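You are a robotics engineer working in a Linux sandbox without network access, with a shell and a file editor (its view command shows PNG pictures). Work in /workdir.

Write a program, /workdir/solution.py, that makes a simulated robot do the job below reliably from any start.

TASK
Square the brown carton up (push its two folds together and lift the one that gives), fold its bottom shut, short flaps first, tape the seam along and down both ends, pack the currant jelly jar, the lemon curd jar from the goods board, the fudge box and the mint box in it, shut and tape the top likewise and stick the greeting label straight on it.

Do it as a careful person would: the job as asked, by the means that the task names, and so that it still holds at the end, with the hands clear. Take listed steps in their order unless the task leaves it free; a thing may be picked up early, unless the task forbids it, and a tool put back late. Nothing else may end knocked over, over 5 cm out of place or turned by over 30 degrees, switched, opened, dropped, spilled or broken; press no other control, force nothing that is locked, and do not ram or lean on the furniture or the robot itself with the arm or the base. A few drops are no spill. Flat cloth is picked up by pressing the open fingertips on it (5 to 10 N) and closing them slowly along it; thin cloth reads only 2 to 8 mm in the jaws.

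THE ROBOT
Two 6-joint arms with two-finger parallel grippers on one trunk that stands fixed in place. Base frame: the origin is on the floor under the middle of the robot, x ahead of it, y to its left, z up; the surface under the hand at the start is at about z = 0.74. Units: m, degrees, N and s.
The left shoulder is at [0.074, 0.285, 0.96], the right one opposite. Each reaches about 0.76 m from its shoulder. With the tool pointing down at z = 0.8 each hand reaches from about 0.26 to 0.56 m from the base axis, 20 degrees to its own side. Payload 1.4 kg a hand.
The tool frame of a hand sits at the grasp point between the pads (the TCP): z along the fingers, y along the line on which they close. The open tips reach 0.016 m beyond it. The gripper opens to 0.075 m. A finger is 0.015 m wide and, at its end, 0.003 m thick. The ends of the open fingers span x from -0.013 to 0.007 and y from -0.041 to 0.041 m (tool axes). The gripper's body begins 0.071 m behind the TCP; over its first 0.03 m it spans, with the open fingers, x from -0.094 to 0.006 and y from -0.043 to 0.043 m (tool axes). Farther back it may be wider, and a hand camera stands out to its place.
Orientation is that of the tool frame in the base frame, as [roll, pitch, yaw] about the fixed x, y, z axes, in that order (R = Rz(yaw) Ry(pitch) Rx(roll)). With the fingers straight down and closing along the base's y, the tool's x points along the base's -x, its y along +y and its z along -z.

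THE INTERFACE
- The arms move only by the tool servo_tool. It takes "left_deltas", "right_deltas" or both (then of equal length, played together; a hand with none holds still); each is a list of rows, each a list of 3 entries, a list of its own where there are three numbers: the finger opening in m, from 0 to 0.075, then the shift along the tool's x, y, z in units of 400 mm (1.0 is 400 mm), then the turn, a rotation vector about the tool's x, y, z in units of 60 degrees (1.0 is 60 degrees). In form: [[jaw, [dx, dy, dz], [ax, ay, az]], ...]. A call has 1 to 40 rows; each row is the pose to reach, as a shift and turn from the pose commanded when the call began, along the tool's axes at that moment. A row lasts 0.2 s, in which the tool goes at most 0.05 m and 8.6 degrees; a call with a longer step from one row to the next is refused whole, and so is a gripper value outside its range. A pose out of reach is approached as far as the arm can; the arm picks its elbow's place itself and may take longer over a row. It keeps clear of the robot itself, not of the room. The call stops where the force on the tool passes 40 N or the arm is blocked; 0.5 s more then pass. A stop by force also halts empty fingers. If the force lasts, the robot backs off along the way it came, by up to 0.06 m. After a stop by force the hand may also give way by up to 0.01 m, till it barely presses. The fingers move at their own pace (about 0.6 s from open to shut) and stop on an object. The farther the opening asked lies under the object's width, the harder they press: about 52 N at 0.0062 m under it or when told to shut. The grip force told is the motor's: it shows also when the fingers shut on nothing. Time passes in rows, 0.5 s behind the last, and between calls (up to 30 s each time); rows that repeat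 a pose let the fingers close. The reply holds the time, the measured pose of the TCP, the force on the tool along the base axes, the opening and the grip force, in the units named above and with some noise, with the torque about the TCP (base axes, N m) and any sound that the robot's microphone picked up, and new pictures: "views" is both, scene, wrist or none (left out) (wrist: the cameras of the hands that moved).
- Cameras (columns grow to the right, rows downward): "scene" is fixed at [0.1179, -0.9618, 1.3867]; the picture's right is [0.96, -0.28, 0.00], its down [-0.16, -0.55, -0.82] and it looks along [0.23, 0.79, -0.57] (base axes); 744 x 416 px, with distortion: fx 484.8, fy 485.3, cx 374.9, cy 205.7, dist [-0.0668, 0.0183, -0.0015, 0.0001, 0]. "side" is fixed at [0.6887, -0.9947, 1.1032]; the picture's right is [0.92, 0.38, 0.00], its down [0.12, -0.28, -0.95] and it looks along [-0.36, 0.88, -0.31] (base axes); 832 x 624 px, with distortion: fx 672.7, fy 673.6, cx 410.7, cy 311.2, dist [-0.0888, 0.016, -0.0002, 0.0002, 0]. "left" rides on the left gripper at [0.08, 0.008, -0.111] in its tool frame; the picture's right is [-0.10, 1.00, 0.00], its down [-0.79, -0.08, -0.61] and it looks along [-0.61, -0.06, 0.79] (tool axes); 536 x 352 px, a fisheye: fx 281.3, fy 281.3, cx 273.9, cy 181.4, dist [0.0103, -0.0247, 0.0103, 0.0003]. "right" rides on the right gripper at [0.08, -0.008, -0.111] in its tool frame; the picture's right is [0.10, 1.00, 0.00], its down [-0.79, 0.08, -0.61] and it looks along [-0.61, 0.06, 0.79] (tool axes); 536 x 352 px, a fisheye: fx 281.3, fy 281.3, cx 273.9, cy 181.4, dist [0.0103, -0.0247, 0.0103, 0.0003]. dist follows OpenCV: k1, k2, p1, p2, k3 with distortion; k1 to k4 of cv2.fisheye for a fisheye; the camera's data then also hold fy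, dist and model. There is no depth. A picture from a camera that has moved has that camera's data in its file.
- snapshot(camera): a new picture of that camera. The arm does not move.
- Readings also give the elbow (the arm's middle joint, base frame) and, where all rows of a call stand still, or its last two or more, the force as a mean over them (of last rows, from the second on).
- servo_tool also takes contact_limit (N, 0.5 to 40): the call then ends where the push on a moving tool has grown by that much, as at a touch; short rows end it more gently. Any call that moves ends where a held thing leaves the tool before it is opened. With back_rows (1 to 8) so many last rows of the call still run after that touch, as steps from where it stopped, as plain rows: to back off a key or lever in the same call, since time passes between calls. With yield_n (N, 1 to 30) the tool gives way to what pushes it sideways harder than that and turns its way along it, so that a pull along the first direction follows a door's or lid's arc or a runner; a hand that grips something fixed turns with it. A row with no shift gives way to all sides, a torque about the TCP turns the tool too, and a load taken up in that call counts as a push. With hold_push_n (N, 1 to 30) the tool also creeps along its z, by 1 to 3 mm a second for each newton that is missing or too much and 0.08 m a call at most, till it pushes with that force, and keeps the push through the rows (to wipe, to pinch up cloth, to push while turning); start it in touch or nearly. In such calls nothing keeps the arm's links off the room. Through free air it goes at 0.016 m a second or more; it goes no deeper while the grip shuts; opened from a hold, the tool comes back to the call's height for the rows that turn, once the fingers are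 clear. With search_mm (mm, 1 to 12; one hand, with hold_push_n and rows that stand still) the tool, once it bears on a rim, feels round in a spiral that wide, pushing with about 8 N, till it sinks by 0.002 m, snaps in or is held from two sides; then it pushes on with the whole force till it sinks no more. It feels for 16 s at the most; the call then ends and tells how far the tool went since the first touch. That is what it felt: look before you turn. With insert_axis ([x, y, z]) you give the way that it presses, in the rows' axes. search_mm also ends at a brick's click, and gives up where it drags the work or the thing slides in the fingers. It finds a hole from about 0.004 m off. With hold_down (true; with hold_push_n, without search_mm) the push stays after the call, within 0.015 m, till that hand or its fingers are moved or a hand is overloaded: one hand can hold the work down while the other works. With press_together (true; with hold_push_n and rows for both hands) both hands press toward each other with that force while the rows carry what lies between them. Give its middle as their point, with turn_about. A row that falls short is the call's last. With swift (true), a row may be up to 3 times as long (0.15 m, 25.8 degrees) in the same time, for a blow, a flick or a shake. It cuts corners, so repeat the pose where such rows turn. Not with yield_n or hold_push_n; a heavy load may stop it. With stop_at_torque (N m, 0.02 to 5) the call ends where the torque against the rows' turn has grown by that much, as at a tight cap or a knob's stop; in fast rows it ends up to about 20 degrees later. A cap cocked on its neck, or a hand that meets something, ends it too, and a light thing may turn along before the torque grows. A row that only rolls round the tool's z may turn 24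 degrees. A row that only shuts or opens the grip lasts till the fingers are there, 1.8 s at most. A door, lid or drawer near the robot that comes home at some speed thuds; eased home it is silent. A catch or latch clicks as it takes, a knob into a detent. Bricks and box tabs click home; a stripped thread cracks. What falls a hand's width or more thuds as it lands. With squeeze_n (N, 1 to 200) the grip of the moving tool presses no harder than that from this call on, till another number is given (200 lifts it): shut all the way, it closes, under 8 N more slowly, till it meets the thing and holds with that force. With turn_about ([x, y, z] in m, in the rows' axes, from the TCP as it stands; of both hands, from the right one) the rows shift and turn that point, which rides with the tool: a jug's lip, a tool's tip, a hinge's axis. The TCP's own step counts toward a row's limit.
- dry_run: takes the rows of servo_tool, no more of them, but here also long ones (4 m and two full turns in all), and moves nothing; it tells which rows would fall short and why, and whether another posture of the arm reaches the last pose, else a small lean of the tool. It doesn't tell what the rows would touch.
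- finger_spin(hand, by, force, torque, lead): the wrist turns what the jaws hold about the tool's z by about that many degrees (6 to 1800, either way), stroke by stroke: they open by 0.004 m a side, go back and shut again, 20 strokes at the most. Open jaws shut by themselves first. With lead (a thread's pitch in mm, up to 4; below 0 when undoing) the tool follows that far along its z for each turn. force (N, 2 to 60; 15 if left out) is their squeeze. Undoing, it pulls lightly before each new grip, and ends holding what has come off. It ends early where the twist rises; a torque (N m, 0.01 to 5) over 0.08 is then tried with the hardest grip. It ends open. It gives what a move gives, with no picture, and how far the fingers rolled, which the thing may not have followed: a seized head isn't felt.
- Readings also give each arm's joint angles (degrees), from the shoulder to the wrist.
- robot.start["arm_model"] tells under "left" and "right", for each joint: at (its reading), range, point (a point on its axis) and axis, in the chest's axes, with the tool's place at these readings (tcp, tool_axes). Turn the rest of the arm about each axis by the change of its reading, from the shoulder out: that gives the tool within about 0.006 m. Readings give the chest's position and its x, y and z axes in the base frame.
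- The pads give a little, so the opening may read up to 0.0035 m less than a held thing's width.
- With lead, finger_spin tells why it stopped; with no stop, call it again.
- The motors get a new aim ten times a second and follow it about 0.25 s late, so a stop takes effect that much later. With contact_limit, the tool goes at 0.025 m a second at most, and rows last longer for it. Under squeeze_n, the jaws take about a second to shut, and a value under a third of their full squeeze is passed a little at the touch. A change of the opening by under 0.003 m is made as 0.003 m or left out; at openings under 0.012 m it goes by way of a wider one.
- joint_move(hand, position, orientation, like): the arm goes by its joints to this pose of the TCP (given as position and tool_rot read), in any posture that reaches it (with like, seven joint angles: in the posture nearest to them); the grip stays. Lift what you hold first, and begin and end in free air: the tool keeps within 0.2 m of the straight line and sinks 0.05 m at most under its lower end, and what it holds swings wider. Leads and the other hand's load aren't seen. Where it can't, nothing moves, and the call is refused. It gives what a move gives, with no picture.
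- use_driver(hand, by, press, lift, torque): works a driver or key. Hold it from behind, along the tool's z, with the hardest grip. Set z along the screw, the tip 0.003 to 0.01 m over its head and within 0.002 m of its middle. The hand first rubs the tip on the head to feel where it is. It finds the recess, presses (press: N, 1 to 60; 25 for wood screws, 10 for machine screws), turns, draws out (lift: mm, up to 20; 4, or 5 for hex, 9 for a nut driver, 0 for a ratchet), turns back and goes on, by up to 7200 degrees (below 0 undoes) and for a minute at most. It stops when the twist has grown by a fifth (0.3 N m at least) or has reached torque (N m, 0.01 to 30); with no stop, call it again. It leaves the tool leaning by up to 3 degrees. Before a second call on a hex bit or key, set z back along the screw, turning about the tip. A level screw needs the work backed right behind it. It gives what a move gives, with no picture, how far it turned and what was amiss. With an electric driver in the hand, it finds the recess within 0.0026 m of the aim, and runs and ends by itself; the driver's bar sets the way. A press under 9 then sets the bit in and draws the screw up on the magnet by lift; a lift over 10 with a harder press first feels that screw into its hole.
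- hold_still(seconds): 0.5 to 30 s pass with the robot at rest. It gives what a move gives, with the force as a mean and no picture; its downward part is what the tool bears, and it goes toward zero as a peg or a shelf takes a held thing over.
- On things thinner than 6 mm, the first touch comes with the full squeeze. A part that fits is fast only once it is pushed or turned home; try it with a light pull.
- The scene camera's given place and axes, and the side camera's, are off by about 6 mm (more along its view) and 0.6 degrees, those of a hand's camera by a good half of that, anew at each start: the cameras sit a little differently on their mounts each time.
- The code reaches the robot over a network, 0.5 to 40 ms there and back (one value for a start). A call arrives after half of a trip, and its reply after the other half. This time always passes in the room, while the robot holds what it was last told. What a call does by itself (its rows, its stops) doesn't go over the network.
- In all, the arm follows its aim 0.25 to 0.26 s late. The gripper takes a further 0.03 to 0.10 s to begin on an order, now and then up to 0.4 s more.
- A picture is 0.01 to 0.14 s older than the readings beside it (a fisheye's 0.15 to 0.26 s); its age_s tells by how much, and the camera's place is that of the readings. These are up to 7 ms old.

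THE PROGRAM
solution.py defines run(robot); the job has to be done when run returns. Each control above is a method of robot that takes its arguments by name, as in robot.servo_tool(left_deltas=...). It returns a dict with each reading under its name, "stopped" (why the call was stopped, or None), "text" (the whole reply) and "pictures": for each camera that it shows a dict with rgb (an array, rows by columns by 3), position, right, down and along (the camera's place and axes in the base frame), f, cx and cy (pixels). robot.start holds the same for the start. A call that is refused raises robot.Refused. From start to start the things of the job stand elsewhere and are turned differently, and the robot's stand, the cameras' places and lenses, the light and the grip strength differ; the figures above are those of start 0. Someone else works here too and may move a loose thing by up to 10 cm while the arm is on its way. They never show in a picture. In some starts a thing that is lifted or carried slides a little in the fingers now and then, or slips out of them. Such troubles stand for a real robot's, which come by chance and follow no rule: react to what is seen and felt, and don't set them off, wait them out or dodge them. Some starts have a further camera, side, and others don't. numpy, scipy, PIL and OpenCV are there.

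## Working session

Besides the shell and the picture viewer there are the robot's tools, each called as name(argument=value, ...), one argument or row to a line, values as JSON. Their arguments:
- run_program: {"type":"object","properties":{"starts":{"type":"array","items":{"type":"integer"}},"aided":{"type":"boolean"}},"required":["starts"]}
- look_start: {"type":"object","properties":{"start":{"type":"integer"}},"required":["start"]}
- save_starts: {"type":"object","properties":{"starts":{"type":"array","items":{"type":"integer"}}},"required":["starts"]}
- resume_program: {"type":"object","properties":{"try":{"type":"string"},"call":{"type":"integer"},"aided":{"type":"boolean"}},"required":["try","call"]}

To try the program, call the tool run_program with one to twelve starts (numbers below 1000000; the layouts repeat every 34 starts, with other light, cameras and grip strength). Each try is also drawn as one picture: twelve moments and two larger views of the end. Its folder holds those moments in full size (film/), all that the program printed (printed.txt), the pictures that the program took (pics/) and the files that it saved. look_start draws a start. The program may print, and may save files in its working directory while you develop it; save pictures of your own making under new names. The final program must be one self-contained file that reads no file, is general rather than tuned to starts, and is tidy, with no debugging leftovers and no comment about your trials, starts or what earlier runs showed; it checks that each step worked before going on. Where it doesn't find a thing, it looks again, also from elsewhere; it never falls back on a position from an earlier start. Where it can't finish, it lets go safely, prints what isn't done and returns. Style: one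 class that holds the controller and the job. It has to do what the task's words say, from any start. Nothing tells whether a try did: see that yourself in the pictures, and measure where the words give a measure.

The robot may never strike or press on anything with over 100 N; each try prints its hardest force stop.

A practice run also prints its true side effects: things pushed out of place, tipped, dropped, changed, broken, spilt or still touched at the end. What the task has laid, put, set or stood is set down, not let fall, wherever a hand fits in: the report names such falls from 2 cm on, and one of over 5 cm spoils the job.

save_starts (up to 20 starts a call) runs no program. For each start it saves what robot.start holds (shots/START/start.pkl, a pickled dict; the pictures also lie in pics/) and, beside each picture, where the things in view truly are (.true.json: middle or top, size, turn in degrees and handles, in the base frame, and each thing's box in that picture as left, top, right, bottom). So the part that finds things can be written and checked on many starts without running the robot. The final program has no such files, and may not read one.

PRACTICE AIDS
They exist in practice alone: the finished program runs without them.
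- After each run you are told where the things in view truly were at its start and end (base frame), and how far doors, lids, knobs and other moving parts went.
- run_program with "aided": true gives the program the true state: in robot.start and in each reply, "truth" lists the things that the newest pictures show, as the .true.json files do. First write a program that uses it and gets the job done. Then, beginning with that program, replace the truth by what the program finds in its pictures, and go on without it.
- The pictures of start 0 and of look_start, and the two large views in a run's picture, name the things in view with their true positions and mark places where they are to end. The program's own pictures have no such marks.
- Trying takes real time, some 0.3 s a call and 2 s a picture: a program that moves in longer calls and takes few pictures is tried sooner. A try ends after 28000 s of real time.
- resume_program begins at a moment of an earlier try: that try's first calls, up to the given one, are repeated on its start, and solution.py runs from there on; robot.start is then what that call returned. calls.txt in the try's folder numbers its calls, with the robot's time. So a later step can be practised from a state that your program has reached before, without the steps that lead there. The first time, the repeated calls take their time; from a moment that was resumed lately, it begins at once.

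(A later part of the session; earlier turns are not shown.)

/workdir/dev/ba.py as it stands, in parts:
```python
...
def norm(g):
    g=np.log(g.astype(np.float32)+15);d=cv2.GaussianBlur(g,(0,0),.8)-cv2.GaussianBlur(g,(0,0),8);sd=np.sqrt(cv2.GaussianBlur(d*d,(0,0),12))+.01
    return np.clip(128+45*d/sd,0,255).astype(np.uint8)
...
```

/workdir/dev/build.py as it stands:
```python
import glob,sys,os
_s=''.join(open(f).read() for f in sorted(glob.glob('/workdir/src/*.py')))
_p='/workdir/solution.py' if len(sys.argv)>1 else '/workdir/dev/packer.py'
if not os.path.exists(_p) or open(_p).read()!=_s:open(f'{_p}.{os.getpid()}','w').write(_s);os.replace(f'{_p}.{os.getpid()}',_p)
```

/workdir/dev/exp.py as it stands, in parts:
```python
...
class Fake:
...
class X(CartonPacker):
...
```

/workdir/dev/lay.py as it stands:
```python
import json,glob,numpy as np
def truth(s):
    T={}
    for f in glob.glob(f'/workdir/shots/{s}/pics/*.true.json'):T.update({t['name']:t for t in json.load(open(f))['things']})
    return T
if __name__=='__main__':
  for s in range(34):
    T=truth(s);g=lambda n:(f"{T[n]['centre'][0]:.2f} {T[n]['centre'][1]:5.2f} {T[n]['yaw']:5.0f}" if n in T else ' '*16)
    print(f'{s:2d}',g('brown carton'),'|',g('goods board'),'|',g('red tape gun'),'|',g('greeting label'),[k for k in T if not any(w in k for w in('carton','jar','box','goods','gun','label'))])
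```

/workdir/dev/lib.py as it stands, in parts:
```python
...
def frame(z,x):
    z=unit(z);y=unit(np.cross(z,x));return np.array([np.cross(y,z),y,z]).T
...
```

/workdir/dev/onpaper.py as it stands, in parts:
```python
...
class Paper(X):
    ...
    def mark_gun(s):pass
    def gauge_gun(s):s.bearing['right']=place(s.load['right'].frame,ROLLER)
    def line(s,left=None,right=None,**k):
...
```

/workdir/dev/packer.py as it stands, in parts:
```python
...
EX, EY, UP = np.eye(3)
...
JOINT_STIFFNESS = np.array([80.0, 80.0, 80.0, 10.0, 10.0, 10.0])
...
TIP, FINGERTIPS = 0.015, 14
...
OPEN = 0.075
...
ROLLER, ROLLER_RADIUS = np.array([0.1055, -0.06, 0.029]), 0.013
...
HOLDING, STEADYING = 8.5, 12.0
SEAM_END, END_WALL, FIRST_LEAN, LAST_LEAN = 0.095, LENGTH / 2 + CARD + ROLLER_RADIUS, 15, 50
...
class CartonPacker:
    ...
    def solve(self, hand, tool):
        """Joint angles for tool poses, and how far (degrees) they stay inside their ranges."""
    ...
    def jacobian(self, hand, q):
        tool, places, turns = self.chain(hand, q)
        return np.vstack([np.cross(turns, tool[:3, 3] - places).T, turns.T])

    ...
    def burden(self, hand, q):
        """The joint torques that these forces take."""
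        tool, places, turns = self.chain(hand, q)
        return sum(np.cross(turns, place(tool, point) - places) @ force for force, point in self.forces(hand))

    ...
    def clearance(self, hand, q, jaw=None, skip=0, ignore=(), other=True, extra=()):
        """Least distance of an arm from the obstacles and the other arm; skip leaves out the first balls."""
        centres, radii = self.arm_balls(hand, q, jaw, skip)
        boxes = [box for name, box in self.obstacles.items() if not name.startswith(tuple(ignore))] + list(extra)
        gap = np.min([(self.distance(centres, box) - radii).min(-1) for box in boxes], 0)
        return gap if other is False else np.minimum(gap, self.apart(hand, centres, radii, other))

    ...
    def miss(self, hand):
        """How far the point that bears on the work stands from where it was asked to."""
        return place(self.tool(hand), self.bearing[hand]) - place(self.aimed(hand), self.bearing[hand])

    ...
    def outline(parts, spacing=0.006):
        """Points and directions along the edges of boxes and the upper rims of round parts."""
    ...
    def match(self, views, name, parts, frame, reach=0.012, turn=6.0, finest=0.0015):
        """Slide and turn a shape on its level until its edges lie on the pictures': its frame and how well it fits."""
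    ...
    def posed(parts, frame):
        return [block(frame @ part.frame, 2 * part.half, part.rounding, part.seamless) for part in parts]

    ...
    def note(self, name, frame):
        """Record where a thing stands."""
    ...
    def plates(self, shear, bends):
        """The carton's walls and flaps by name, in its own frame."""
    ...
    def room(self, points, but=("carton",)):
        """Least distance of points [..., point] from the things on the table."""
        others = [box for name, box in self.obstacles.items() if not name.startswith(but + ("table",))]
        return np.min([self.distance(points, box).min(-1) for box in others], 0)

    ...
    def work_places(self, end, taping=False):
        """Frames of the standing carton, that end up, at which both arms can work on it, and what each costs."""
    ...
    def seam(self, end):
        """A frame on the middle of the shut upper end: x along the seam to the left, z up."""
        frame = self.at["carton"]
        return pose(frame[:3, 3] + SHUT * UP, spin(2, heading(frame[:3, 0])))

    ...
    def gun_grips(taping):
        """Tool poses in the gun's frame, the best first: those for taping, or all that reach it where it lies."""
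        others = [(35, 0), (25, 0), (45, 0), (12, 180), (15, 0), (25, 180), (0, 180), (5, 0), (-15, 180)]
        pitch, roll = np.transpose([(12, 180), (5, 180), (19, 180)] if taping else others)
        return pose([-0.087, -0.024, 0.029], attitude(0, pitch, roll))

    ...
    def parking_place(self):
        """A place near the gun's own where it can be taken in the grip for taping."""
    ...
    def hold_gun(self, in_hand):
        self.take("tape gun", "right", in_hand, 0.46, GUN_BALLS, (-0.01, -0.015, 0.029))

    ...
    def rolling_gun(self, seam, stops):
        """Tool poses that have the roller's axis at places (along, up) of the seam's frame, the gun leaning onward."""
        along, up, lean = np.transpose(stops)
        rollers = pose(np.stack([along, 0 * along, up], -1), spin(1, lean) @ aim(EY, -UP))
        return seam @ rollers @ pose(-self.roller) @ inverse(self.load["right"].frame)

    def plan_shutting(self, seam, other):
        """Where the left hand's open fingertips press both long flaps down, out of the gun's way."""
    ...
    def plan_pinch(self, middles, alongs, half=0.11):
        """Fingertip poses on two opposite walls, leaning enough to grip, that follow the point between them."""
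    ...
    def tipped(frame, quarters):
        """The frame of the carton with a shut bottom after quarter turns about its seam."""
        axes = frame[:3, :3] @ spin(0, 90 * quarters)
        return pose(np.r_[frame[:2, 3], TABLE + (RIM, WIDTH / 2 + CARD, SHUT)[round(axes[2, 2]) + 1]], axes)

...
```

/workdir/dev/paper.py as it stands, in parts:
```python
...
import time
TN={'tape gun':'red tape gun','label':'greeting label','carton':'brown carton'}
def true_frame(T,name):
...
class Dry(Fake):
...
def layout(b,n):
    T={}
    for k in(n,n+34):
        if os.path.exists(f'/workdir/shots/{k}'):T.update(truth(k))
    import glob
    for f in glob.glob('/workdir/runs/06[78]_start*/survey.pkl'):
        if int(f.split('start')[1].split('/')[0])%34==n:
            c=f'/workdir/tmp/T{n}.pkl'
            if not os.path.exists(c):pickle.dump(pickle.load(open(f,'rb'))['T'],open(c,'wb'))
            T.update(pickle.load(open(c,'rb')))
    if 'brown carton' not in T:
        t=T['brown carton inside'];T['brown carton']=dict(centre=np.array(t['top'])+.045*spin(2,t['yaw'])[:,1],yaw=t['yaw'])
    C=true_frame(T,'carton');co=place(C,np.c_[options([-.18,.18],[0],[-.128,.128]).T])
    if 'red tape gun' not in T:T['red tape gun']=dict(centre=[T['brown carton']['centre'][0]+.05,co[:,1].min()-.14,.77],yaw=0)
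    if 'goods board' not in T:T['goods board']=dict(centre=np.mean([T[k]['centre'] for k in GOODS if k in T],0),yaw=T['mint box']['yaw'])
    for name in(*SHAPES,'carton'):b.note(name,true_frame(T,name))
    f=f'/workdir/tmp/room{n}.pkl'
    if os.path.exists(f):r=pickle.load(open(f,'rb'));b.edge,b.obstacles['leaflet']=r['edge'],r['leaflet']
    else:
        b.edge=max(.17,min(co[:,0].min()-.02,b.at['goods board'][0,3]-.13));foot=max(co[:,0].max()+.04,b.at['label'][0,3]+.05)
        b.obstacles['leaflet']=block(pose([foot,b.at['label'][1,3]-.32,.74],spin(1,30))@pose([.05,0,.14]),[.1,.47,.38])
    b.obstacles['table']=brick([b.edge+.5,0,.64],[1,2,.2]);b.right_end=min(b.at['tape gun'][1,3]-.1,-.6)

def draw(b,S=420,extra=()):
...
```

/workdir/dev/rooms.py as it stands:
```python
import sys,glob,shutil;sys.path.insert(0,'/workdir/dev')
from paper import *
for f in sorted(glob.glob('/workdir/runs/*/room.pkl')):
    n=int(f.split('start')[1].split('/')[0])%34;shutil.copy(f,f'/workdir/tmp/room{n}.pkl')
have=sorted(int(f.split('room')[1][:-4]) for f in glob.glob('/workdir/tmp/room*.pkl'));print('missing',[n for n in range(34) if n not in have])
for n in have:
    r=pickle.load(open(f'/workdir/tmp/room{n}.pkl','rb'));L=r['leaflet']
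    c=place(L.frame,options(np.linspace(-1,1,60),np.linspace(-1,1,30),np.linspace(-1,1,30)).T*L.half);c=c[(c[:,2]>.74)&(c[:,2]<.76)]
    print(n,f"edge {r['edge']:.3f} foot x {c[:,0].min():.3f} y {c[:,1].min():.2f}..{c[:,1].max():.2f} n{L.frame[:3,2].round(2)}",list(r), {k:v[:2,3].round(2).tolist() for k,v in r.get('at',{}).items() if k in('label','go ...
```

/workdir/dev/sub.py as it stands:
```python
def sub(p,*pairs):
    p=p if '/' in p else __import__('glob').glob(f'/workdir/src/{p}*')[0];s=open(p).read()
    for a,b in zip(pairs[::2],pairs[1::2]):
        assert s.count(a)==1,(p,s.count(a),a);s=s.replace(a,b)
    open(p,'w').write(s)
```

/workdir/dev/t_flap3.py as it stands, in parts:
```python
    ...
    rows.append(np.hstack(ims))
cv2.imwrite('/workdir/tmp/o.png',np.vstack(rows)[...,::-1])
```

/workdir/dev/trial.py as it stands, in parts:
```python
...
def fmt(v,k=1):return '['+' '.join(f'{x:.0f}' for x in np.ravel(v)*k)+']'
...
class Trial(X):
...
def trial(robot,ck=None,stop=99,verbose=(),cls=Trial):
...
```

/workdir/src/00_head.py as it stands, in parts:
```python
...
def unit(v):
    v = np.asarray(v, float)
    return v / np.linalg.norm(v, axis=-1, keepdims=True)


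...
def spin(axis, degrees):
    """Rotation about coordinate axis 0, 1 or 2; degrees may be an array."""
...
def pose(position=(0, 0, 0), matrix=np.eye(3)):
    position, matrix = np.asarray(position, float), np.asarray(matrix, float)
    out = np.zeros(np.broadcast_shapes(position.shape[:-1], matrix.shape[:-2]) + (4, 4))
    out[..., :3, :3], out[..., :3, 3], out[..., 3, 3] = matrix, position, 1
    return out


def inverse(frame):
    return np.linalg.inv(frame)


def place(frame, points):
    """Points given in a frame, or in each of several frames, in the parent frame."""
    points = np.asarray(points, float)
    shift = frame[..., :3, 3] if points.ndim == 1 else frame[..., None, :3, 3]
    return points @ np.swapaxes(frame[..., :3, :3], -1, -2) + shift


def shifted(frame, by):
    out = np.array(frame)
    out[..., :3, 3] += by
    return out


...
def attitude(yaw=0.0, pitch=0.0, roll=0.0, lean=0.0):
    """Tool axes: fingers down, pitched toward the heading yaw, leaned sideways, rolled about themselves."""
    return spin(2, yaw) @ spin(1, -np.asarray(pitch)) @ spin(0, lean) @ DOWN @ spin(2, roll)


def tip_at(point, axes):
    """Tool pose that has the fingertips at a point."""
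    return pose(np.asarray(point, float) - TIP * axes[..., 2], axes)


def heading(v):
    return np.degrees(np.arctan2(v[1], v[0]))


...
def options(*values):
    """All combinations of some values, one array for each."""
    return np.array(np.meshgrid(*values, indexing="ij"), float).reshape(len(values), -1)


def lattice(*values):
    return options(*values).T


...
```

```bash
cd /workdir; cat > solution.py <<'EOF'
import sys;sys.path.insert(0,'/workdir/dev')
from trial import *
def run(robot): trial(robot)
EOF
python3 dev/rooms.py | head -1; cat > /tmp/e3.py <<'EOF'
s=open('/workdir/dev/paper.py').read()
s=s.replace("b.edge,b.obstacles['leaflet']=r['edge'],r['leaflet']","b.edge,b.obstacles['leaflet']=r['edge'],r['leaflet'];[b.note(k,v) for k,v in r.get('at',{}).items()]")
open('/workdir/dev/paper.py','w').write(s)
EOF
python3 /tmp/e3.py; cat > dev/t_place.py <<'EOF'
import sys;sys.path.insert(0,'/workdir/dev')
from paper import *
ims=[]
for n in range(34):
    b=X(Dry(n));layout(b,n);L=b.obstacles['leaflet'];c=place(L.frame,options(np.linspace(-1,1,60),np.linspace(-1,1,30),np.linspace(-1,1,30)).T*L.half);c=c[(c[:,2]>.74)&(c[:,2]<.76)]
    P=[b.work_places(e)[0][0] for e in('bottom','top')]
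    print(n,f"edge {b.edge:.3f} foot {c[:,0].min():.3f}",*[f"{p[:2,3].round(3)} {heading(p[:3,0]):.0f}" for p in P])
    if n in(0,20,21,25,26,9):
        b.shear=0;b.note('carton',P[1]);im=draw(b,380);cv2.putText(im,str(n),(5,20),0,.7,(0,0,0));ims.append(im)
cv2.imwrite('/workdir/tmp/o.png',np.vstack([np.hstack(ims[:3]),np.hstack(ims[3:])]))
EOF
python3 dev/t_place.py
```

```text
missing [33]
0 edge 0.177 foot 0.579 [ 0.38  -0.245] 128 [ 0.385 -0.235] 109
1 edge 0.265 foot 0.774 [ 0.41  -0.225] 130 [ 0.435 -0.225] 125
2 edge 0.262 foot 0.740 [ 0.42  -0.195] 133 [ 0.445 -0.195] 131
3 edge 0.272 foot 0.740 [ 0.42  -0.185] 134 [ 0.445 -0.195] 131
4 edge 0.164 foot 0.621 [ 0.42  -0.165] 136 [ 0.415 -0.225] 119
5 edge 0.219 foot 0.652 [ 0.43  -0.165] 136 [ 0.445 -0.195] 131
6 edge 0.159 foot 0.624 [ 0.42  -0.175] 135 [ 0.445 -0.195] 131
7 edge 0.318 foot 0.745 [ 0.44  -0.155] 137 [ 0.445 -0.195] 131
8 edge 0.262 foot 0.706 [ 0.43  -0.145] 138 [ 0.445 -0.195] 131
9 edge 0.172 foot 0.655 [ 0.41  -0.275] 124 [ 0.435 -0.255] 122
10 edge 0.314 foot 0.749 [ 0.43  -0.195] 133 [ 0.445 -0.195] 131
11 edge 0.265 foot 0.730 [ 0.42  -0.215] 131 [ 0.445 -0.215] 129
12 edge 0.264 foot 0.708 [ 0.41  -0.235] 129 [ 0.435 -0.225] 125
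13 edge 0.222 foot 0.665 [ 0.43  -0.165] 136 [ 0.445 -0.195] 131
14 edge 0.222 foot 0.678 [ 0.45  -0.195] 133 [ 0.445 -0.195] 131
15 edge 0.182 foot 0.647 [ 0.41  -0.235] 129 [ 0.435 -0.235] 124
16 edge 0.223 foot 0.638 [ 0.43  -0.145] 138 [ 0.445 -0.195] 131
17 edge 0.177 foot 0.620 [ 0.41  -0.225] 130 [ 0.435 -0.205] 127
18 edge 0.177 foot 0.626 [ 0.43  -0.145] 138 [ 0.435 -0.205] 127
19 edge 0.224 foot 0.681 [ 0.42  -0.195] 133 [ 0.445 -0.195] 131
20 edge 0.180 foot 0.565 [ 0.37  -0.215] 131 [ 0.385 -0.395] 92
21 edge 0.219 foot 0.592 [ 0.39  -0.155] 137 [ 0.385 -0.255] 107
22 edge 0.216 foot 0.633 [ 0.43  -0.145] 138 [ 0.445 -0.195] 131
23 edge 0.267 foot 0.713 [ 0.42  -0.205] 132 [ 0.445 -0.195] 131
24 edge 0.219 foot 0.625 [ 0.43  -0.145] 138 [ 0.435 -0.205] 127
25 edge 0.230 foot 0.629 [ 0.42  -0.225] 130 [ 0.415 -0.225] 119
26 edge 0.223 foot 0.593 [ 0.41  -0.125] 140 [ 0.395 -0.235] 112
27 edge 0.214 foot 0.625 [ 0.42  -0.195] 133 [ 0.445 -0.195] 131
28 edge 0.222 foot 0.656 [ 0.43  -0.155] 137 [ 0.445 -0.195] 131
29 edge 0.265 foot 0.702 [ 0.42  -0.235] 129 [ 0.435 -0.235] 124
30 edge 0.224 foot 0.659 [ 0.43  -0.145] 138 [ 0.445 -0.195] 131
31 edge 0.314 foot 0.801 [ 0.43  -0.145] 138 [ 0.445 -0.195] 131
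32 edge 0.276 foot 0.683 [ 0.43  -0.145] 138 [ 0.445 -0.195] 131
33 edge 0.286 foot 0.688 [ 0.43  -0.175] 135 [ 0.445 -0.195] 131
```

View /workdir/tmp/o.png

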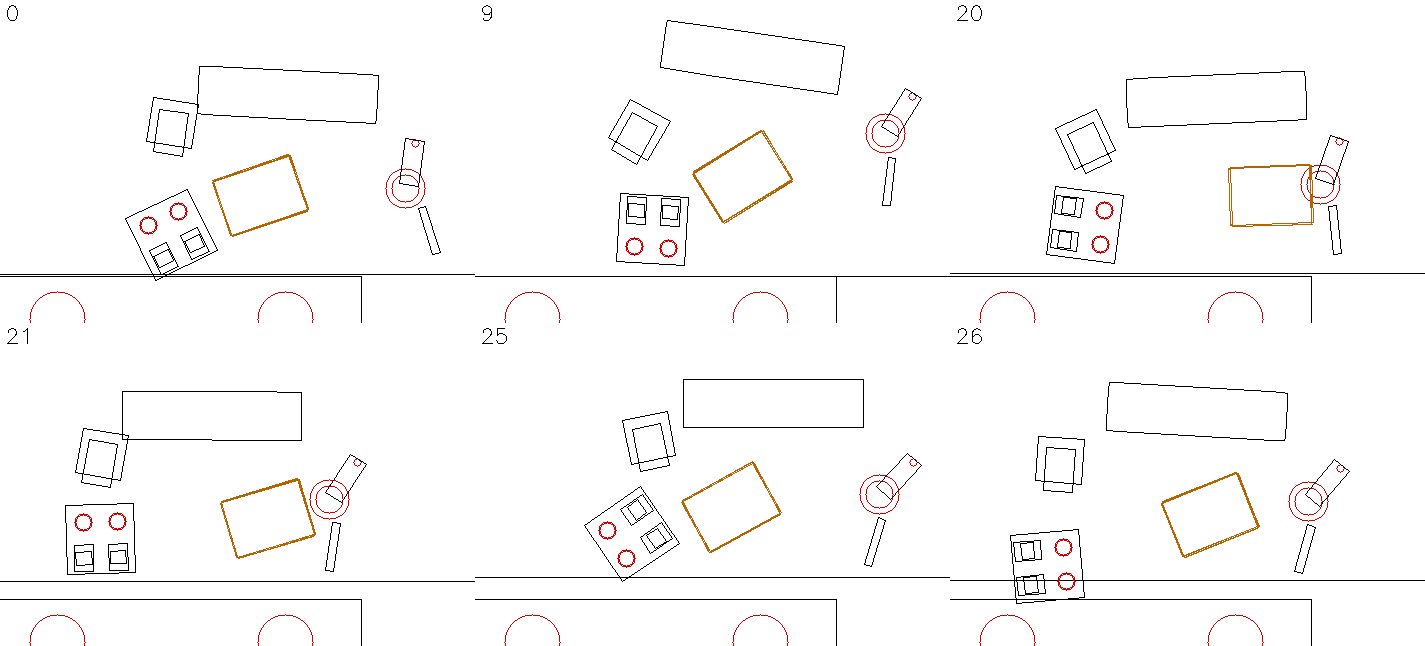

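```bash
cd /workdir; cat > /tmp/e4.py <<'EOF'
import sys;sys.path.insert(0,'/workdir/dev')
from sub import sub
sub('72_','''lattice(np.arange(-0.06, 0.061, 0.01), np.arange(-0.2, 0.13, 0.01))''','''lattice(np.arange(-0.08, 0.061, 0.01), np.arange(-0.13, 0.13, 0.01))''')
EOF
python3 /tmp/e4.py; python3 dev/build.py; python3 dev/t_place.py | sed -n '1p;10p;21p;22p;27p'; sed -i "s/def gauge_gun(s):s.bearing\['right'\]=place(s.load\['right'\].frame,ROLLER)/def gauge_gun(s):s.bearing['right']=place(s.load['right'].frame,s.roller)/" dev/onpaper.py; cd dev; export OMP_NUM_THREADS=1; (python3 onpaper.py 20 21 25 & python3 onpaper.py 26 22 24; wait) 2>&1 | cut -c1-1500
```

```text
0 edge 0.177 foot 0.579 [ 0.38  -0.245] 128 [ 0.385 -0.235] 109
9 edge 0.172 foot 0.655 [ 0.41  -0.275] 124 [ 0.455 -0.245] 126
20 edge 0.180 foot 0.565 [ 0.36  -0.205] 132 [ 0.375 -0.315] 97
21 edge 0.219 foot 0.592 [ 0.39  -0.155] 137 [ 0.385 -0.255] 107
26 edge 0.223 foot 0.593 [ 0.41  -0.125] 140 [ 0.395 -0.235] 112
26 [ 0.4  -0.24] | drag drag squa7 | carrR10 | creaR9 creaR6 hold8 long12 long12 | gunR12 gunR12 shut10 stea12 stea12 | P-2@140>120 P10@120>120 P10@120>120 P6@120>112 | packR3 slot4 | packR8 slot4 | packL8 packR8 slot5 | packL-28 packR8 slot4 | creaR12 creaR0 hold8 long4 long12 | P9@112>127 gunR12 gunR12 shut10 stea12 stea12 | labeL6 | gunR12 | | 1180s/74s
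20 [ 0.38 -0.32] | drag drag squa-5 (route 5s rest:686) | carrR10 | creaR11 creaR6 hold8 long12 long12 | gunR12 gunR12 shut10 stea12 stea12 | P-2@42>28 P3@118>112 P10@112>112 P10@112>112 P10@112>112 P10@112>112 P10@112>112 FAILED RuntimeError('the carton does not turn over') ['turn_over:2195'] 638s/86s
22 [ 0.44 -0.2 ] | drag squa6 (route 3s rest:686) | carrR10 | creaR9 creaR6 hold8 long12 long12 | gunR12 gunR12 shut10 stea12 stea12 | P6@138>120 P10@120>120 P8@120>120 P3@120>131 | packL8 packR8 slot4 | packL8 packR8 slot4 | packL8 packR8 slot5 | packL8 packR8 slot4 | creaR12 creaR0 hold8 long5 long6 | gunR12 gunR12 shut10 stea12 stea11 | labeL6 | gunR12 | | 1193s/78s
21 [ 0.38 -0.26] | drag drag drag drag squa8 | carrR10 | creaR9 creaR6 hold8 long12 long12 | gunR12 gunR12 shut10 stea12 stea12 | P7@137>127 P10@127>127 P6@127>116 P10@116>116 P10@116>107 | packL8 packR8 slot4 | packL8 packR8 slot4 | packL8 packR8 slot5 | packR0 slot4 | creaR12 creaR0 hold8 long7 long12 | P8@107>125 gunR12 gunR12 shut10 stea12 stea12 | labeL6 | gunR-5 | | 1277s/106s
24 [ 0.43 -0.21] | drag squa8 | carrR10 | creaR9 creaR6 hold8 long12 long12 | gunR12 gunR12 shut10 stea12 stea12 | P5@138>120 P10@120>120 P10@120>120 P6@120>127 | packR8 slot4 | packR2 slot4 | packL8 packR8 slot5 | packL8 packR8 slot4 | creaR12 creaR0 hold8 long4 long7 | gunR12 gunR12 shut10 stea12 stea12 | labeL6 | gunR12 | | 1152s/68s
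25 [ 0.42 -0.23] | drag squa5 | carrR10 | creaR9 creaR6 hold8 long12 long12 | gunR12 gunR12 shut10 stea12 stea12 | P3@130>123 P9@123>123 P10@123>123 P10@123>119 | packR8 slot4 | packR8 slot4 | packR8 slot5 | packR8 slot4 | creaR12 creaR0 hold8 long4 long11 | P10@119>128 gunR12 gunR12 shut10 stea12 stea12 | labeL6 | gunR12 | | 1127s/67s
```

```bash
cd /workdir; cat > dev/t_flip.py <<'EOF'
import sys;sys.path.insert(0,'/workdir/dev')
from paper import *
n=int(sys.argv[1]);b=X(Dry(n));layout(b,n);b.shear=0
b.bends.update({('bottom',k):90. for k in HINGE});b.gun_home=b.at['tape gun'];b.note('tape gun',b.parking_place());print('gun',b.at['tape gun'][:2,3])
def flip(frame):
    b.note('carton',frame)
    along = unit(frame[:3, 0] * np.sign(frame[1, 0]) * [1, 1, 0])
    if frame[2, 2] < -0.9:
        onward, pivot, edge, carry = np.cross(along, UP), (-0.052, -0.008), (WIDTH / 2 + CARD, -RIM), 0.08
    else:
        onward, pivot, edge, carry = -frame[:3, 2], (-0.038, -0.022), (SHUT, -WIDTH / 2 - CARD), 0.045
    arm = np.subtract(edge, pivot)
    start = frame[:3, 3] + pivot[0] * onward + pivot[1] * UP
    high, low = TABLE + np.hypot(*arm) + 0.01, TABLE + arm[0]
    way = [(0, start[2]), ((carry - 0.05) / 2, high), (carry - 0.05, high), (carry, (high + low) / 2),(carry, low - 0.002)]
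    middles = np.array([np.r_[start[:2] + ahead * onward[:2], z] for ahead, z in way])
    plan = b.plan_pinch(middles, [along] * len(way))
    quarter = round(np.cross(UP, onward) @ frame[:3, 0])
    F=b.tipped(shifted(frame, (carry + pivot[0] - pivot[1]) * onward),quarter)
    return plan.worth,F
for yaw in (102,112,122):
  for x in (.345,.365,.385,.405):
    o=''
    for y in (-.18,-.21,-.24,-.27):
        F=pose([x,y,TABLE+RIM],spin(2,yaw)@spin(0,180));w1,F1=flip(F);w2,F2=flip(F1);b.note('carton',F2)
        rm=[b.room(b.outline(b.posed(b.plates(0,b.bends).values(),f),.02)[0]) for f in(F1,F2)]
        o+=f' | y{y} {w1*1e3:4.0f} {w2*1e3:4.0f} room {rm[0]*1e3:3.0f} {rm[1]*1e3:3.0f}'
    print(yaw,x,o,F2[:2,3].round(2))
EOF
OMP_NUM_THREADS=1 python3 dev/t_flip.py 20
```

```text
gun [ 0.46   -0.5854]
102 0.345  | y-0.18   10    8 room  54  55 | y-0.21   10   10 room  64  62 | y-0.24   10   10 room  64  63 | y-0.27   10   10 room  64  64 [ 0.41 -0.26]
102 0.365  | y-0.18   10   10 room  59  44 | y-0.21   10   10 room  84  45 | y-0.24   10   10 room  84  46 | y-0.27   10   10 room  84  47 [ 0.43 -0.26]
102 0.385  | y-0.18   10   10 room  63  26 | y-0.21   10   10 room  75  28 | y-0.24   10   10 room  76  29 | y-0.27   10   10 room  77  30 [ 0.45 -0.26]
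102 0.405  | y-0.18   10   10 room  56   9 | y-0.21   10   10 room  57  10 | y-0.24   10   10 room  59  11 | y-0.27   10   10 room  60  13 [ 0.47 -0.26]
112 0.345  | y-0.18   10   10 room  44  38 | y-0.21   10   10 room  52  54 | y-0.24    9   10 room  52  55 | y-0.27   10   10 room  52  56 [ 0.41 -0.25]
112 0.365  | y-0.18   10   10 room  46  35 | y-0.21   10   10 room  72  36 | y-0.24   10   10 room  72  38 | y-0.27   10   10 room  72  39 [ 0.43 -0.25]
112 0.385  | y-0.18   10   10 room  53  18 | y-0.21   10   10 room  64  19 | y-0.24   10   10 room  65  20 | y-0.27   10   10 room  67  21 [ 0.45 -0.25]
112 0.405  | y-0.18   10   10 room  46   1 | y-0.21   10   10 room  47   2 | y-0.24   10   10 room  48   3 | y-0.27   10   10 room  49   4 [ 0.47 -0.25]
122 0.345  | y-0.18   10    6 room  42  18 | y-0.21   10    8 room  42  44 | y-0.24    6   10 room  42  51 | y-0.27 -201   10 room  42  52 [ 0.4  -0.24]
122 0.365  | y-0.18   10   10 room  40  28 | y-0.21   10   10 room  62  32 | y-0.24    6    9 room  62  34 | y-0.27 -201   10 room  62  35 [ 0.42 -0.24]
122 0.385  | y-0.18   10   10 room  41  14 | y-0.21   10   10 room  57  15 | y-0.24    6   10 room  58  16 | y-0.27 -202   10 room  59  17 [ 0.44 -0.24]
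122 0.405  | y-0.18   10   10 room  38  -3 | y-0.21   10   10 room  39  -2 | y-0.24    5   10 room  41  -1 | y-0.27 -203   10 room  42   0 [ 0.46 -0.24]
```

```bash
cd /workdir; cat > /tmp/e5.py <<'EOF'
import sys;sys.path.insert(0,'/workdir/dev')
from sub import sub
sub('72_','''        best = np.argmin(awkward + 8 * (np.maximum(0.02 - room, 0) + np.maximum(self.edge + 0.115 - xy[:, 0], 0)))
''','''        lacking = np.maximum([0.02 - room, self.edge + 0.115 - xy[:, 0], -0.255 - xy[:, 1]], 0)
        best = np.argmin(awkward + 8 * lacking.sum(0))
''')
EOF
python3 /tmp/e5.py; python3 dev/build.py; python3 dev/t_place.py | sed -n '1p;10p;21p;22p;27p'; cd dev; export OMP_NUM_THREADS=1; (python3 onpaper.py 20 28 29 & python3 onpaper.py 30 23 32; wait) 2>&1 | cut -c1-1500
```

```text
0 edge 0.177 foot 0.579 [ 0.38  -0.245] 128 [ 0.385 -0.235] 109
9 edge 0.172 foot 0.655 [ 0.44  -0.255] 126 [ 0.455 -0.245] 126
20 edge 0.180 foot 0.565 [ 0.36  -0.205] 132 [ 0.365 -0.255] 101
21 edge 0.219 foot 0.592 [ 0.39  -0.155] 137 [ 0.385 -0.255] 107
26 edge 0.223 foot 0.593 [ 0.41  -0.125] 140 [ 0.395 -0.235] 112
30 [ 0.44 -0.2 ] | squa8 | carrR10 | creaR9 creaR6 hold8 long12 long12 | gunR12 gunR12 shut10 stea12 stea12 | P6@138>120 P10@120>120 P8@120>120 P4@120>131 | packL8 packR8 slot4 | packL8 packR8 slot4 | packL8 packR8 slot5 | packL8 packR8 slot4 | creaR12 creaR0 hold8 long5 long6 | gunR12 gunR12 shut10 stea12 stea11 | labeL6 | gunR12 | | 1166s/66s
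20 [ 0.36 -0.26] | drag drag squa-5 (route 4s rest:686) | carrR10 | creaR11 creaR6 hold8 long12 long12 | gunR12 gunR12 shut10 stea12 stea12 | P-2@132>112 P10@112>112 P10@112>112 P10@112>101 | packR8 slot4 | packR8 slot4 | packL8 packR8 slot5 | packL8 packR8 slot4 | creaR12 creaR0 hold8 long5 long12 | P5@101>125 gunR12 gunR12 shut10 stea12 stea12 | labeL6 | gunR12 | | 1189s/101s
23 [ 0.44 -0.2 ] | drag squa8 | carrL7 carrR10 | creaR9 creaR6 hold8 long12 long12 | gunR12 gunR12 shut10 stea12 stea12 | P0@132>118 P10@118>118 P10@118>118 P9@118>131 | packL8 packR8 slot4 | packL8 packR8 slot4 | packL8 packR8 slot5 | packL8 packR8 slot4 | creaR12 creaR0 hold8 long5 long6 | gunR12 gunR12 shut10 stea12 stea11 | labeL6 | gunR12 | | 1201s/72s
28 [ 0.44 -0.2 ] | squa6 | carrR10 | creaR9 creaR6 hold8 long12 long12 | gunR12 gunR12 shut10 stea12 stea12 | P8@137>119 P10@119>119 P10@119>119 P5@119>131 | packL8 packR8 slot4 | packL8 packR8 slot4 | packR8 slot5 | packR8 slot4 | creaR12 creaR0 hold8 long5 long6 | gunR12 gunR12 shut10 stea12 stea11 | labeL6 | gunR12 | | 1128s/63s
32 [ 0.44 -0.2 ] | squa8 | carrR10 | creaR9 creaR6 hold8 long12 long12 | gunR12 gunR12 shut10 stea12 stea12 | P6@138>120 P10@120>120 P10@120>120 P1@120>131 | packL8 packR8 slot4 | packL8 packR8 slot4 | packL8 packR8 slot5 | packL8 packR8 slot4 | creaR12 creaR0 hold8 long5 long6 | gunR12 gunR12 shut10 stea12 stea11 | labeL6 | gunR12 | | 1166s/72s
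29 [ 0.45 -0.23] | drag squa8 | carrR4 | creaR9 creaR6 hold8 long12 long12 | gunR12 gunR12 shut10 stea12 stea12 | P2@129>117 P10@117>117 P10@117>117 P-3@117>128 | packR8 slot4 | packR8 slot4 | packL8 packR8 slot5 | packL8 packR8 slot4 | creaR12 creaR0 hold8 long10 long12 | gunR12 gunR12 shut10 stea12 stea10 | labeL6 | gunR12 | | 1149s/61s
```

```bash
cd /workdir; grep -v "^   \[" runs/093_start87/printed.txt | head -24 | cut -c1-220; grep -n "stopped in row" runs/09[123]_start*/log.txt | cut -c1-220; grep -n -B2 -A1 "\[2[0-3][0-9]\] stopped" runs/093_start87/log.txt | cut -c1-250; sed -n 60,94p src/10_kin.py
```

```text
[29] 36s flat [387 -248 746] -106 err [5 0 -0] [-0 0 -0] shear 88/88 fit 0.00 
[40] 82s drag(2) [411 -246 746] -112 err [6 -1 -0] [-0 0 0] shear 88/88 fit 0.54 
[70] 146s pin_and_swing(2) [448 -176 818] -112 err [6 -0 -0] [-0 -0 -0] shear -1/-2 fit 0.61 
[84] 180s carry(2) [425 -198 867] 133 err [7 -1 1] [0 -0 -1] shear 1/0 fit 0.72 
[185] 419s tack:2030 l[391 -170 957] e[2 -5 7] o8/2 r2 w25.9 STOP None
[185] 419s TROUBLE taping its bottom RuntimeError('the flaps do not go down') ['<lambda>:2395', 'tape:2092', 'tack:2032']
[201] 447s recover(2) [433 -195 867] 131 err [6 -0 1] [0 -0 0] shear 1/0 fit 0.80 bl84/87 br84/87 bf48/47 bb47/47
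[216] 479s tack:2030 l[398 -160 957] e[2 -3 6] o7/1 r1 w26.2 STOP None
[216] 479s TROUBLE taping its bottom RuntimeError('the flaps do not go down') ['<lambda>:2395', 'tape:2092', 'tack:2032']
[232] 507s recover(2) [434 -197 867] 131 err [6 -1 1] [0 -0 0] shear 1/0 fit 0.73 bl84/87 br84/87 bf51/48 bb44/48
[320] 676s tape(2) [433 -199 867] 131 err [7 -1 1] [0 -0 1] shear 1/0 fit 0.59 bl90/90 br90/90 bf90/90 bb90/90
[330] 704s shove(2) [443 -198 867] 116 err [6 -1 1] [-0 -0 -0] shear 1/0 fit 0.46 bl90/90 br90/90 bf90/90 bb90/90
[342] 740s turn_over(2) [474 -182 818] 116 err [6 -0 -0] [0 0 -0] shear 1/0 fit 0.74 
[354] 765s turn_over(2) [500 -168 818] 115 err [6 0 -0] [0 -0 -0] shear 1/0 fit 0.76 
[365] 796s turn_over(2) [552 -142 793] 116 err [5 -1 0] [-0 0 -1] shear 1/0 fit 0.58 
[377] 832s shove(2) [448 -197 793] 131 err [5 -1 0] [-0 0 -0] shear 1/0 fit 0.56 
[396] 870s confirm currant jelly jar 1 fit 0.12 NO err[-56 17] 0
[399] 873s confirm currant jelly jar 1 fit 0.21 NO err[-56 17] 0
[401] 878s confirm currant jelly jar 2 fit 0.15 NO err[-56 17] 0
[401] 878s found currant jelly jar [330 -67] err [5 0] 0
[418] 916s found currant jelly jar [488 -256] err [5 -1] 0
[441] 966s found lemon curd jar [417 -232] err [3 1] 0
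[481] 1054s found fudge box [438 -120] err [7 1] 0
[507] 1109s found mint box [384 -168] err [4 1] 0
runs/091_start71/log.txt:176:   [221] stopped in row 5 (left hand): the arm was blocked (hand on something outside); the commanded pose is now the measured one [] [-0.2, 0.6, 0.7] [1.1, -0.3, -1.6]
runs/091_start79/log.txt:336:   [388] stopped in row 6 (left hand): the arm was blocked (hand on something outside); the commanded pose is now the measured one [] [-0.1, 0.7, -0.2] [-0.4, -0.4, -0.5]
runs/091_start80/log.txt:125:   [162] stopped in row 23 (right hand): the force on the tool passed its limit at 40 N (the readings are from after the stop); the commanded pose is now the measured one [] [-0.8, 0.1, 0.1] 
runs/091_start80/log.txt:334:   [385] stopped in row 1 (left hand): the arm was blocked (hand on something outside); the commanded pose is now the measured one [] [0.0, 0.4, 0.2] [-0.2, -0.3, -0.2]
runs/092_start82/log.txt:323:   [364] stopped in row 5 (right hand): the held thing left the tool; the commanded pose is now the measured one [] [0.7, -0.6, -0.2] [-6.4, -4.8, -2.6]
runs/092_start84/log.txt:630:   [692] stopped in row 4 (right hand): the held thing left the tool; the commanded pose is now the measured one [] [1.5, 0.6, -0.9] [0.2, 0.0, -1.4]
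runs/093_start87/log.txt:147:   [183] stopped in row 8 (left hand): the arm was blocked (hand on something outside); the commanded pose is now the measured one [] [-0.6, -0.4, 1.3] [-0.3, -0.6, -2.3]
runs/093_start87/log.txt:174:   [214] stopped in row 8 (left hand): the arm was blocked (hand on something outside); the commanded pose is now the measured one [] [0.6, 0.5, 1.5] [-0.2, -0.6, -1.8]
runs/093_start87/log.txt:531:   [604] stopped in row 8 (left hand): the arm was blocked (hand on something outside); the commanded pose is now the measured one [] [0.3, 0.1, 0.7] [-0.1, 0.3, -3.1]
172-[211] 471s tack:2026 l[387 -143 1003] e[0 -0 4] o4/0 r0 w74.9 
173-[213] 475s tack:2028 l[387 -142 943] e[0 0 4] o57/10 r1 w74.9 F[0 0 7] q[0 3 2 5 -0 0] 
174:   [214] stopped in row 8 (left hand): the arm was blocked (hand on something outside); the commanded pose is now the measured one [] [0.6, 0.5, 1.5] [-0.2, -0.6, -1.8]
175-[216] 479s tack:2030 l[398 -160 957] e[2 -3 6] o7/1 r1 w26.2 STOP None
        return read + self.offset[hand] + self.give(hand, read)

    def give(self, hand, q):
        """What the joints yield beyond their motors, to weight and to play."""
        tool, places, turns = self.chain(hand, q)
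        weights = [(1.2, (places[1] + places[2]) / 2, 1), (1.0, (places[2] + places[3]) / 2, 2),
                   (0.6, places[4], 3), (0.8, place(tool, [-0.03, 0, -0.1]), 5)]
        torque = sum(-9.81 * mass * np.cross(turns, centre - places)[:, 2] * (np.arange(6) <= last)
                     for mass, centre, last in weights)
        return JOINT_FLEX * (torque - self.burden(hand, q)) - JOINT_PLAY * self.sense[hand]

    def forces(self, hand):
        """The forces that make a hand's push and bear its load, each with its point of the tool."""
        forces = [(self.push[hand], self.bearing[hand])]
        if self.load[hand] is not None:
            forces.append((9.81 * self.load[hand].mass * UP, self.load[hand].centre))
        return forces

    def burden(self, hand, q):
        """The joint torques that these forces take."""
        tool, places, turns = self.chain(hand, q)
        return sum(np.cross(turns, place(tool, point) - places) @ force for force, point in self.forces(hand))

    def tool(self, hand):
        """True tool pose now."""
        return self.forward(hand, self.joints(hand))

    def aimed(self, hand):
        """The tool pose last asked for."""
        return self.forward(hand, self.goal[hand])

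    def width(self, hand):
        return self.reply[hand + "_width"]

    # ------------------------------------------------------------------ clearance
```

```bash
cd /workdir; cat > dev/t_shut.py <<'EOF'
import sys;sys.path.insert(0,'/workdir/dev')
from trial import *
from exp import Fake
os.chdir('/workdir/tmp')
for ck,end in (('093_start87/s3','bottom'),('093_start87/s10','top'),('093_start89/s11','top'),('092_start82/s10','top')):
    b=Trial(Fake(3),ck);b.greatest_lead=.038;b.roller=ROLLER-.003*EX
    b.hold_gun(inverse(b.gun_grips(True)[0]));seam=b.seam(end);other=b.solve('right',b.rolling_gun(seam,[(0,ROLLER_RADIUS,FIRST_LEAN)]))[0][0]
    P=b.plan_shutting(seam,other);L=inverse(seam)@P.tool;print(ck,'now',fmt(place(L,TIP*UP),1e3),np.degrees(np.arccos(-L[2,2])).round(),P.worth)
    b.push['left']=-8.5*UP
    for along in (.04,.055,.07,.085):
        o=''
        for pitch in (10,15,20,25,30,38):
            r=[]
            for turn in (-15,0,15):
                T=seam@tip_at(along*EX,attitude(180+turn,pitch));TT=np.array([shifted(T,.08*UP),T]);q,m=b.solve('left',TT)
                c=b.clearance('left',q,jaw=OPEN,ignore=('carton',)+b.packed,other=other).min()
                sh=np.linalg.norm(b.jacobian('left',q[1])[:3]@(b.burden('left',q[1])/JOINT_STIFFNESS));r.append((min(c,.012)+min(m.min()-10,0)*.0012-.00002*abs(turn),sh,m.min(),c,turn))
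            _,sh,m,c,turn=max(r);o+=f' |p{pitch} lead{sh*1e3:.0f} m{m:.0f} c{c*1e3:.0f}'
        print('  ',along,o)
EOF
OMP_NUM_THREADS=1 python3 dev/t_shut.py
```

```text
093_start87/s3 now [70 0 -0] 55.0 0.010045088704035502
   0.04  |p10 lead31 m-239 c-13 |p15 lead36 m-201 c-15 |p20 lead42 m-162 c-19 |p25 lead49 m-124 c-24 |p30 lead56 m-86 c-32 |p38 lead68 m-28 c-32
   0.055  |p10 lead31 m-214 c-10 |p15 lead36 m-176 c-12 |p20 lead42 m-139 c-18 |p25 lead48 m-102 c-26 |p30 lead56 m-65 c-29 |p38 lead67 m-0 c-24
   0.07  |p10 lead31 m-190 c-7 |p15 lead35 m-153 c-12 |p20 lead41 m-116 c-18 |p25 lead48 m-80 c-28 |p30 lead55 m-44 c-23 |p38 lead66 m14 c-9
   0.085  |p10 lead31 m-166 c-5 |p15 lead35 m-130 c-11 |p20 lead41 m-94 c-21 |p25 lead48 m-59 c-19 |p30 lead54 m-24 c-19 |p38 lead64 m23 c4
093_start87/s10 now [70 0 -0] 55.0 0.010045088704035593
   0.04  |p10 lead35 m-197 c-28 |p15 lead40 m-158 c-36 |p20 lead47 m-119 c-42 |p25 lead54 m-81 c-45 |p30 lead61 m-50 c-43 |p38 lead72 m12 c-36
   0.055  |p10 lead35 m-171 c-27 |p15 lead40 m-133 c-36 |p20 lead47 m-95 c-40 |p25 lead54 m-58 c-46 |p30 lead60 m-29 c-42 |p38 lead70 m23 c-23
   0.07  |p10 lead35 m-146 c-28 |p15 lead40 m-109 c-35 |p20 lead46 m-72 c-39 |p25 lead54 m-36 c-46 |p30 lead60 m6 c-39 |p38 lead70 m33 c-10
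   0.085  |p10 lead34 m-121 c-28 |p15 lead40 m-85 c-33 |p20 lead47 m-49 c-40 |p25 lead53 m-9 c-43 |p30 lead59 m19 c-24 |p38 lead67 m38 c5
093_start89/s11 now [70 0 -0] 55.0 0.010045088704035475
   0.04  |p10 lead35 m-210 c-22 |p15 lead40 m-171 c-29 |p20 lead47 m-131 c-35 |p25 lead54 m-93 c-38 |p30 lead62 m-56 c-44 |p38 lead73 m7 c-39
   0.055  |p10 lead35 m-184 c-20 |p15 lead40 m-146 c-29 |p20 lead46 m-108 c-33 |p25 lead54 m-70 c-39 |p30 lead61 m-34 c-43 |p38 lead72 m19 c-24
   0.07  |p10 lead34 m-159 c-21 |p15 lead40 m-121 c-28 |p20 lead46 m-84 c-32 |p25 lead54 m-48 c-38 |p30 lead60 m-6 c-38 |p38 lead70 m28 c-9
   0.085  |p10 lead34 m-134 c-21 |p15 lead40 m-98 c-27 |p20 lead46 m-62 c-32 |p25 lead53 m-26 c-36 |p30 lead59 m12 c-23 |p38 lead68 m35 c4
092_start82/s10 now [70 0 -0] 55.0 0.010045088704035433
   0.04  |p10 lead35 m-188 c-33 |p15 lead40 m-149 c-41 |p20 lead47 m-111 c-46 |p25 lead54 m-73 c-49 |p30 lead61 m-42 c-47 |p38 lead71 m15 c-35
   0.055  |p10 lead35 m-163 c-31 |p15 lead40 m-125 c-41 |p20 lead46 m-88 c-44 |p25 lead54 m-51 c-51 |p30 lead61 m-11 c-54 |p38 lead69 m25 c-23
   0.07  |p10 lead34 m-138 c-33 |p15 lead40 m-101 c-40 |p20 lead46 m-65 c-43 |p25 lead53 m-29 c-50 |p30 lead59 m11 c-39 |p38 lead68 m33 c-9
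   0.085  |p10 lead34 m-114 c-33 |p15 lead39 m-78 c-38 |p20 lead46 m-42 c-44 |p25 lead52 m0 c-43 |p30 lead58 m22 c-24 |p38 lead66 m40 c5
```

```bash
cd /workdir; cat > /tmp/e6.py <<'EOF'
import sys;sys.path.insert(0,'/workdir/dev')
from sub import sub
sub('76_','''options([0.04, 0.055, 0.07], np.arange(20, 56, 5), [-15, 0, 15])''','''options([0.07, 0.078, 0.086], np.arange(35, 56, 3), [-15, 0, 15])''',
'''cost = 0.1 * np.abs(along - 0.05) + 0.0001 * (np.abs(pitch - 38) + 2 * np.abs(turn))''','''cost = 0.1 * along + 0.0003 * pitch + 0.0002 * np.abs(turn)''',
'''np.stack([shifted(tools, 0.08 * UP), tools], 1), cost, 0.012, jaw=OPEN''','''np.stack([shifted(tools, 0.08 * UP), tools], 1), cost, 0.01, jaw=OPEN''',
'stop = (0.0, r, FIRST_LEAN)','stop = (-0.003, r, FIRST_LEAN)',
'abs(self.miss("left")[2]) > 0.02:','abs(self.miss("left")[2]) > 0.026:')
sub('00_','HOLDING, STEADYING = 8.5, 12.0','HOLDING, STEADYING = 8.0, 12.0')
EOF
python3 /tmp/e6.py; python3 dev/build.py; sed -i 's/\[(0,ROLLER_RADIUS/[(-.003,ROLLER_RADIUS/; s/for along in (.04,.055,.07,.085):/print(np.linalg.norm(b.jacobian("left",b.solve("left",P.tool)[0])[:3]@(b.burden("left",b.solve("left",P.tool)[0])\/JOINT_STIFFNESS)))\n    for along in ():/' dev/t_shut.py;  OMP_NUM_THREADS=1 python3 dev/t_shut.py; python3 - <<'EOF'
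import re,glob,collections
# leads near the blocked limit
rows=collections.defaultdict(list)
for f in glob.glob('/workdir/runs/09[23]_start*/log.txt'):
    for l in open(f):
        m=re.match(r'\[\d+\] \d+s (\w+):\d+',l)
        if not m:continue
        for h,o,F in re.findall(r' ([lr])\[[^\]]*\] e\[[^\]]*\] o(\d+)/\d+ r\d+ w[\d.]+(?: F\[([^\]]*)\])?',l):
            F=sum(float(x)**2 for x in F.split())**.5 if F else None
            if F is not None:rows[m[1],h].append(50+4*F-int(o))
            elif int(o)>40:rows[m[1],h+'-noF'].append(50-int(o))
for k,v in rows.items():
    if min(v)<14:print(k,len(v),[round(x) for x in sorted(v)[:10]])
EOF
```

```text
093_start87/s3 now [86 0 0] 47.0 0.01
0.07512073699443991
093_start87/s10 now [86 0 0] 47.0 0.01
0.07807054137639105
093_start89/s11 now [86 -0 0] 47.0 0.01
0.07843567376239957
092_start82/s10 now [86 0 0] 47.0 0.01
0.07742603468257882
('pin_and_swing', 'l') 100 [4, 8, 10, 11, 11, 14, 14, 14, 15, 16]
('fold_long', 'l') 150 [10, 11, 11, 11, 13, 13, 14, 15, 15, 15]
('tack', 'l') 41 [-1, 0, 1, 2, 3, 3, 3, 4, 4, 5]
('tack', 'r-noF') 9 [6, 6, 6, 7, 7, 7, 8, 8, 8]
('tape_along', 'r-noF') 18 [1, 4, 4, 4, 4, 4, 5, 6, 8, 8]
('tape_along', 'l') 58 [1, 3, 5, 5, 5, 5, 5, 6, 6, 6]
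('steady', 'l') 34 [3, 5, 7, 8, 9, 9, 10, 11, 12, 13]
('tape_wall', 'l') 174 [2, 2, 3, 5, 5, 5, 5, 5, 5, 5]
('tape_wall', 'r-noF') 54 [1, 1, 1, 2, 2, 2, 2, 2, 2, 2]
('lay_tape', 'l') 32 [5, 5, 7, 7, 7, 8, 8, 8, 8, 9]
('lay_tape', 'r-noF') 21 [3, 4, 4, 4, 4, 4, 5, 5, 6, 6]
('lift', 'r-noF') 4 [4, 5, 7, 7]
```

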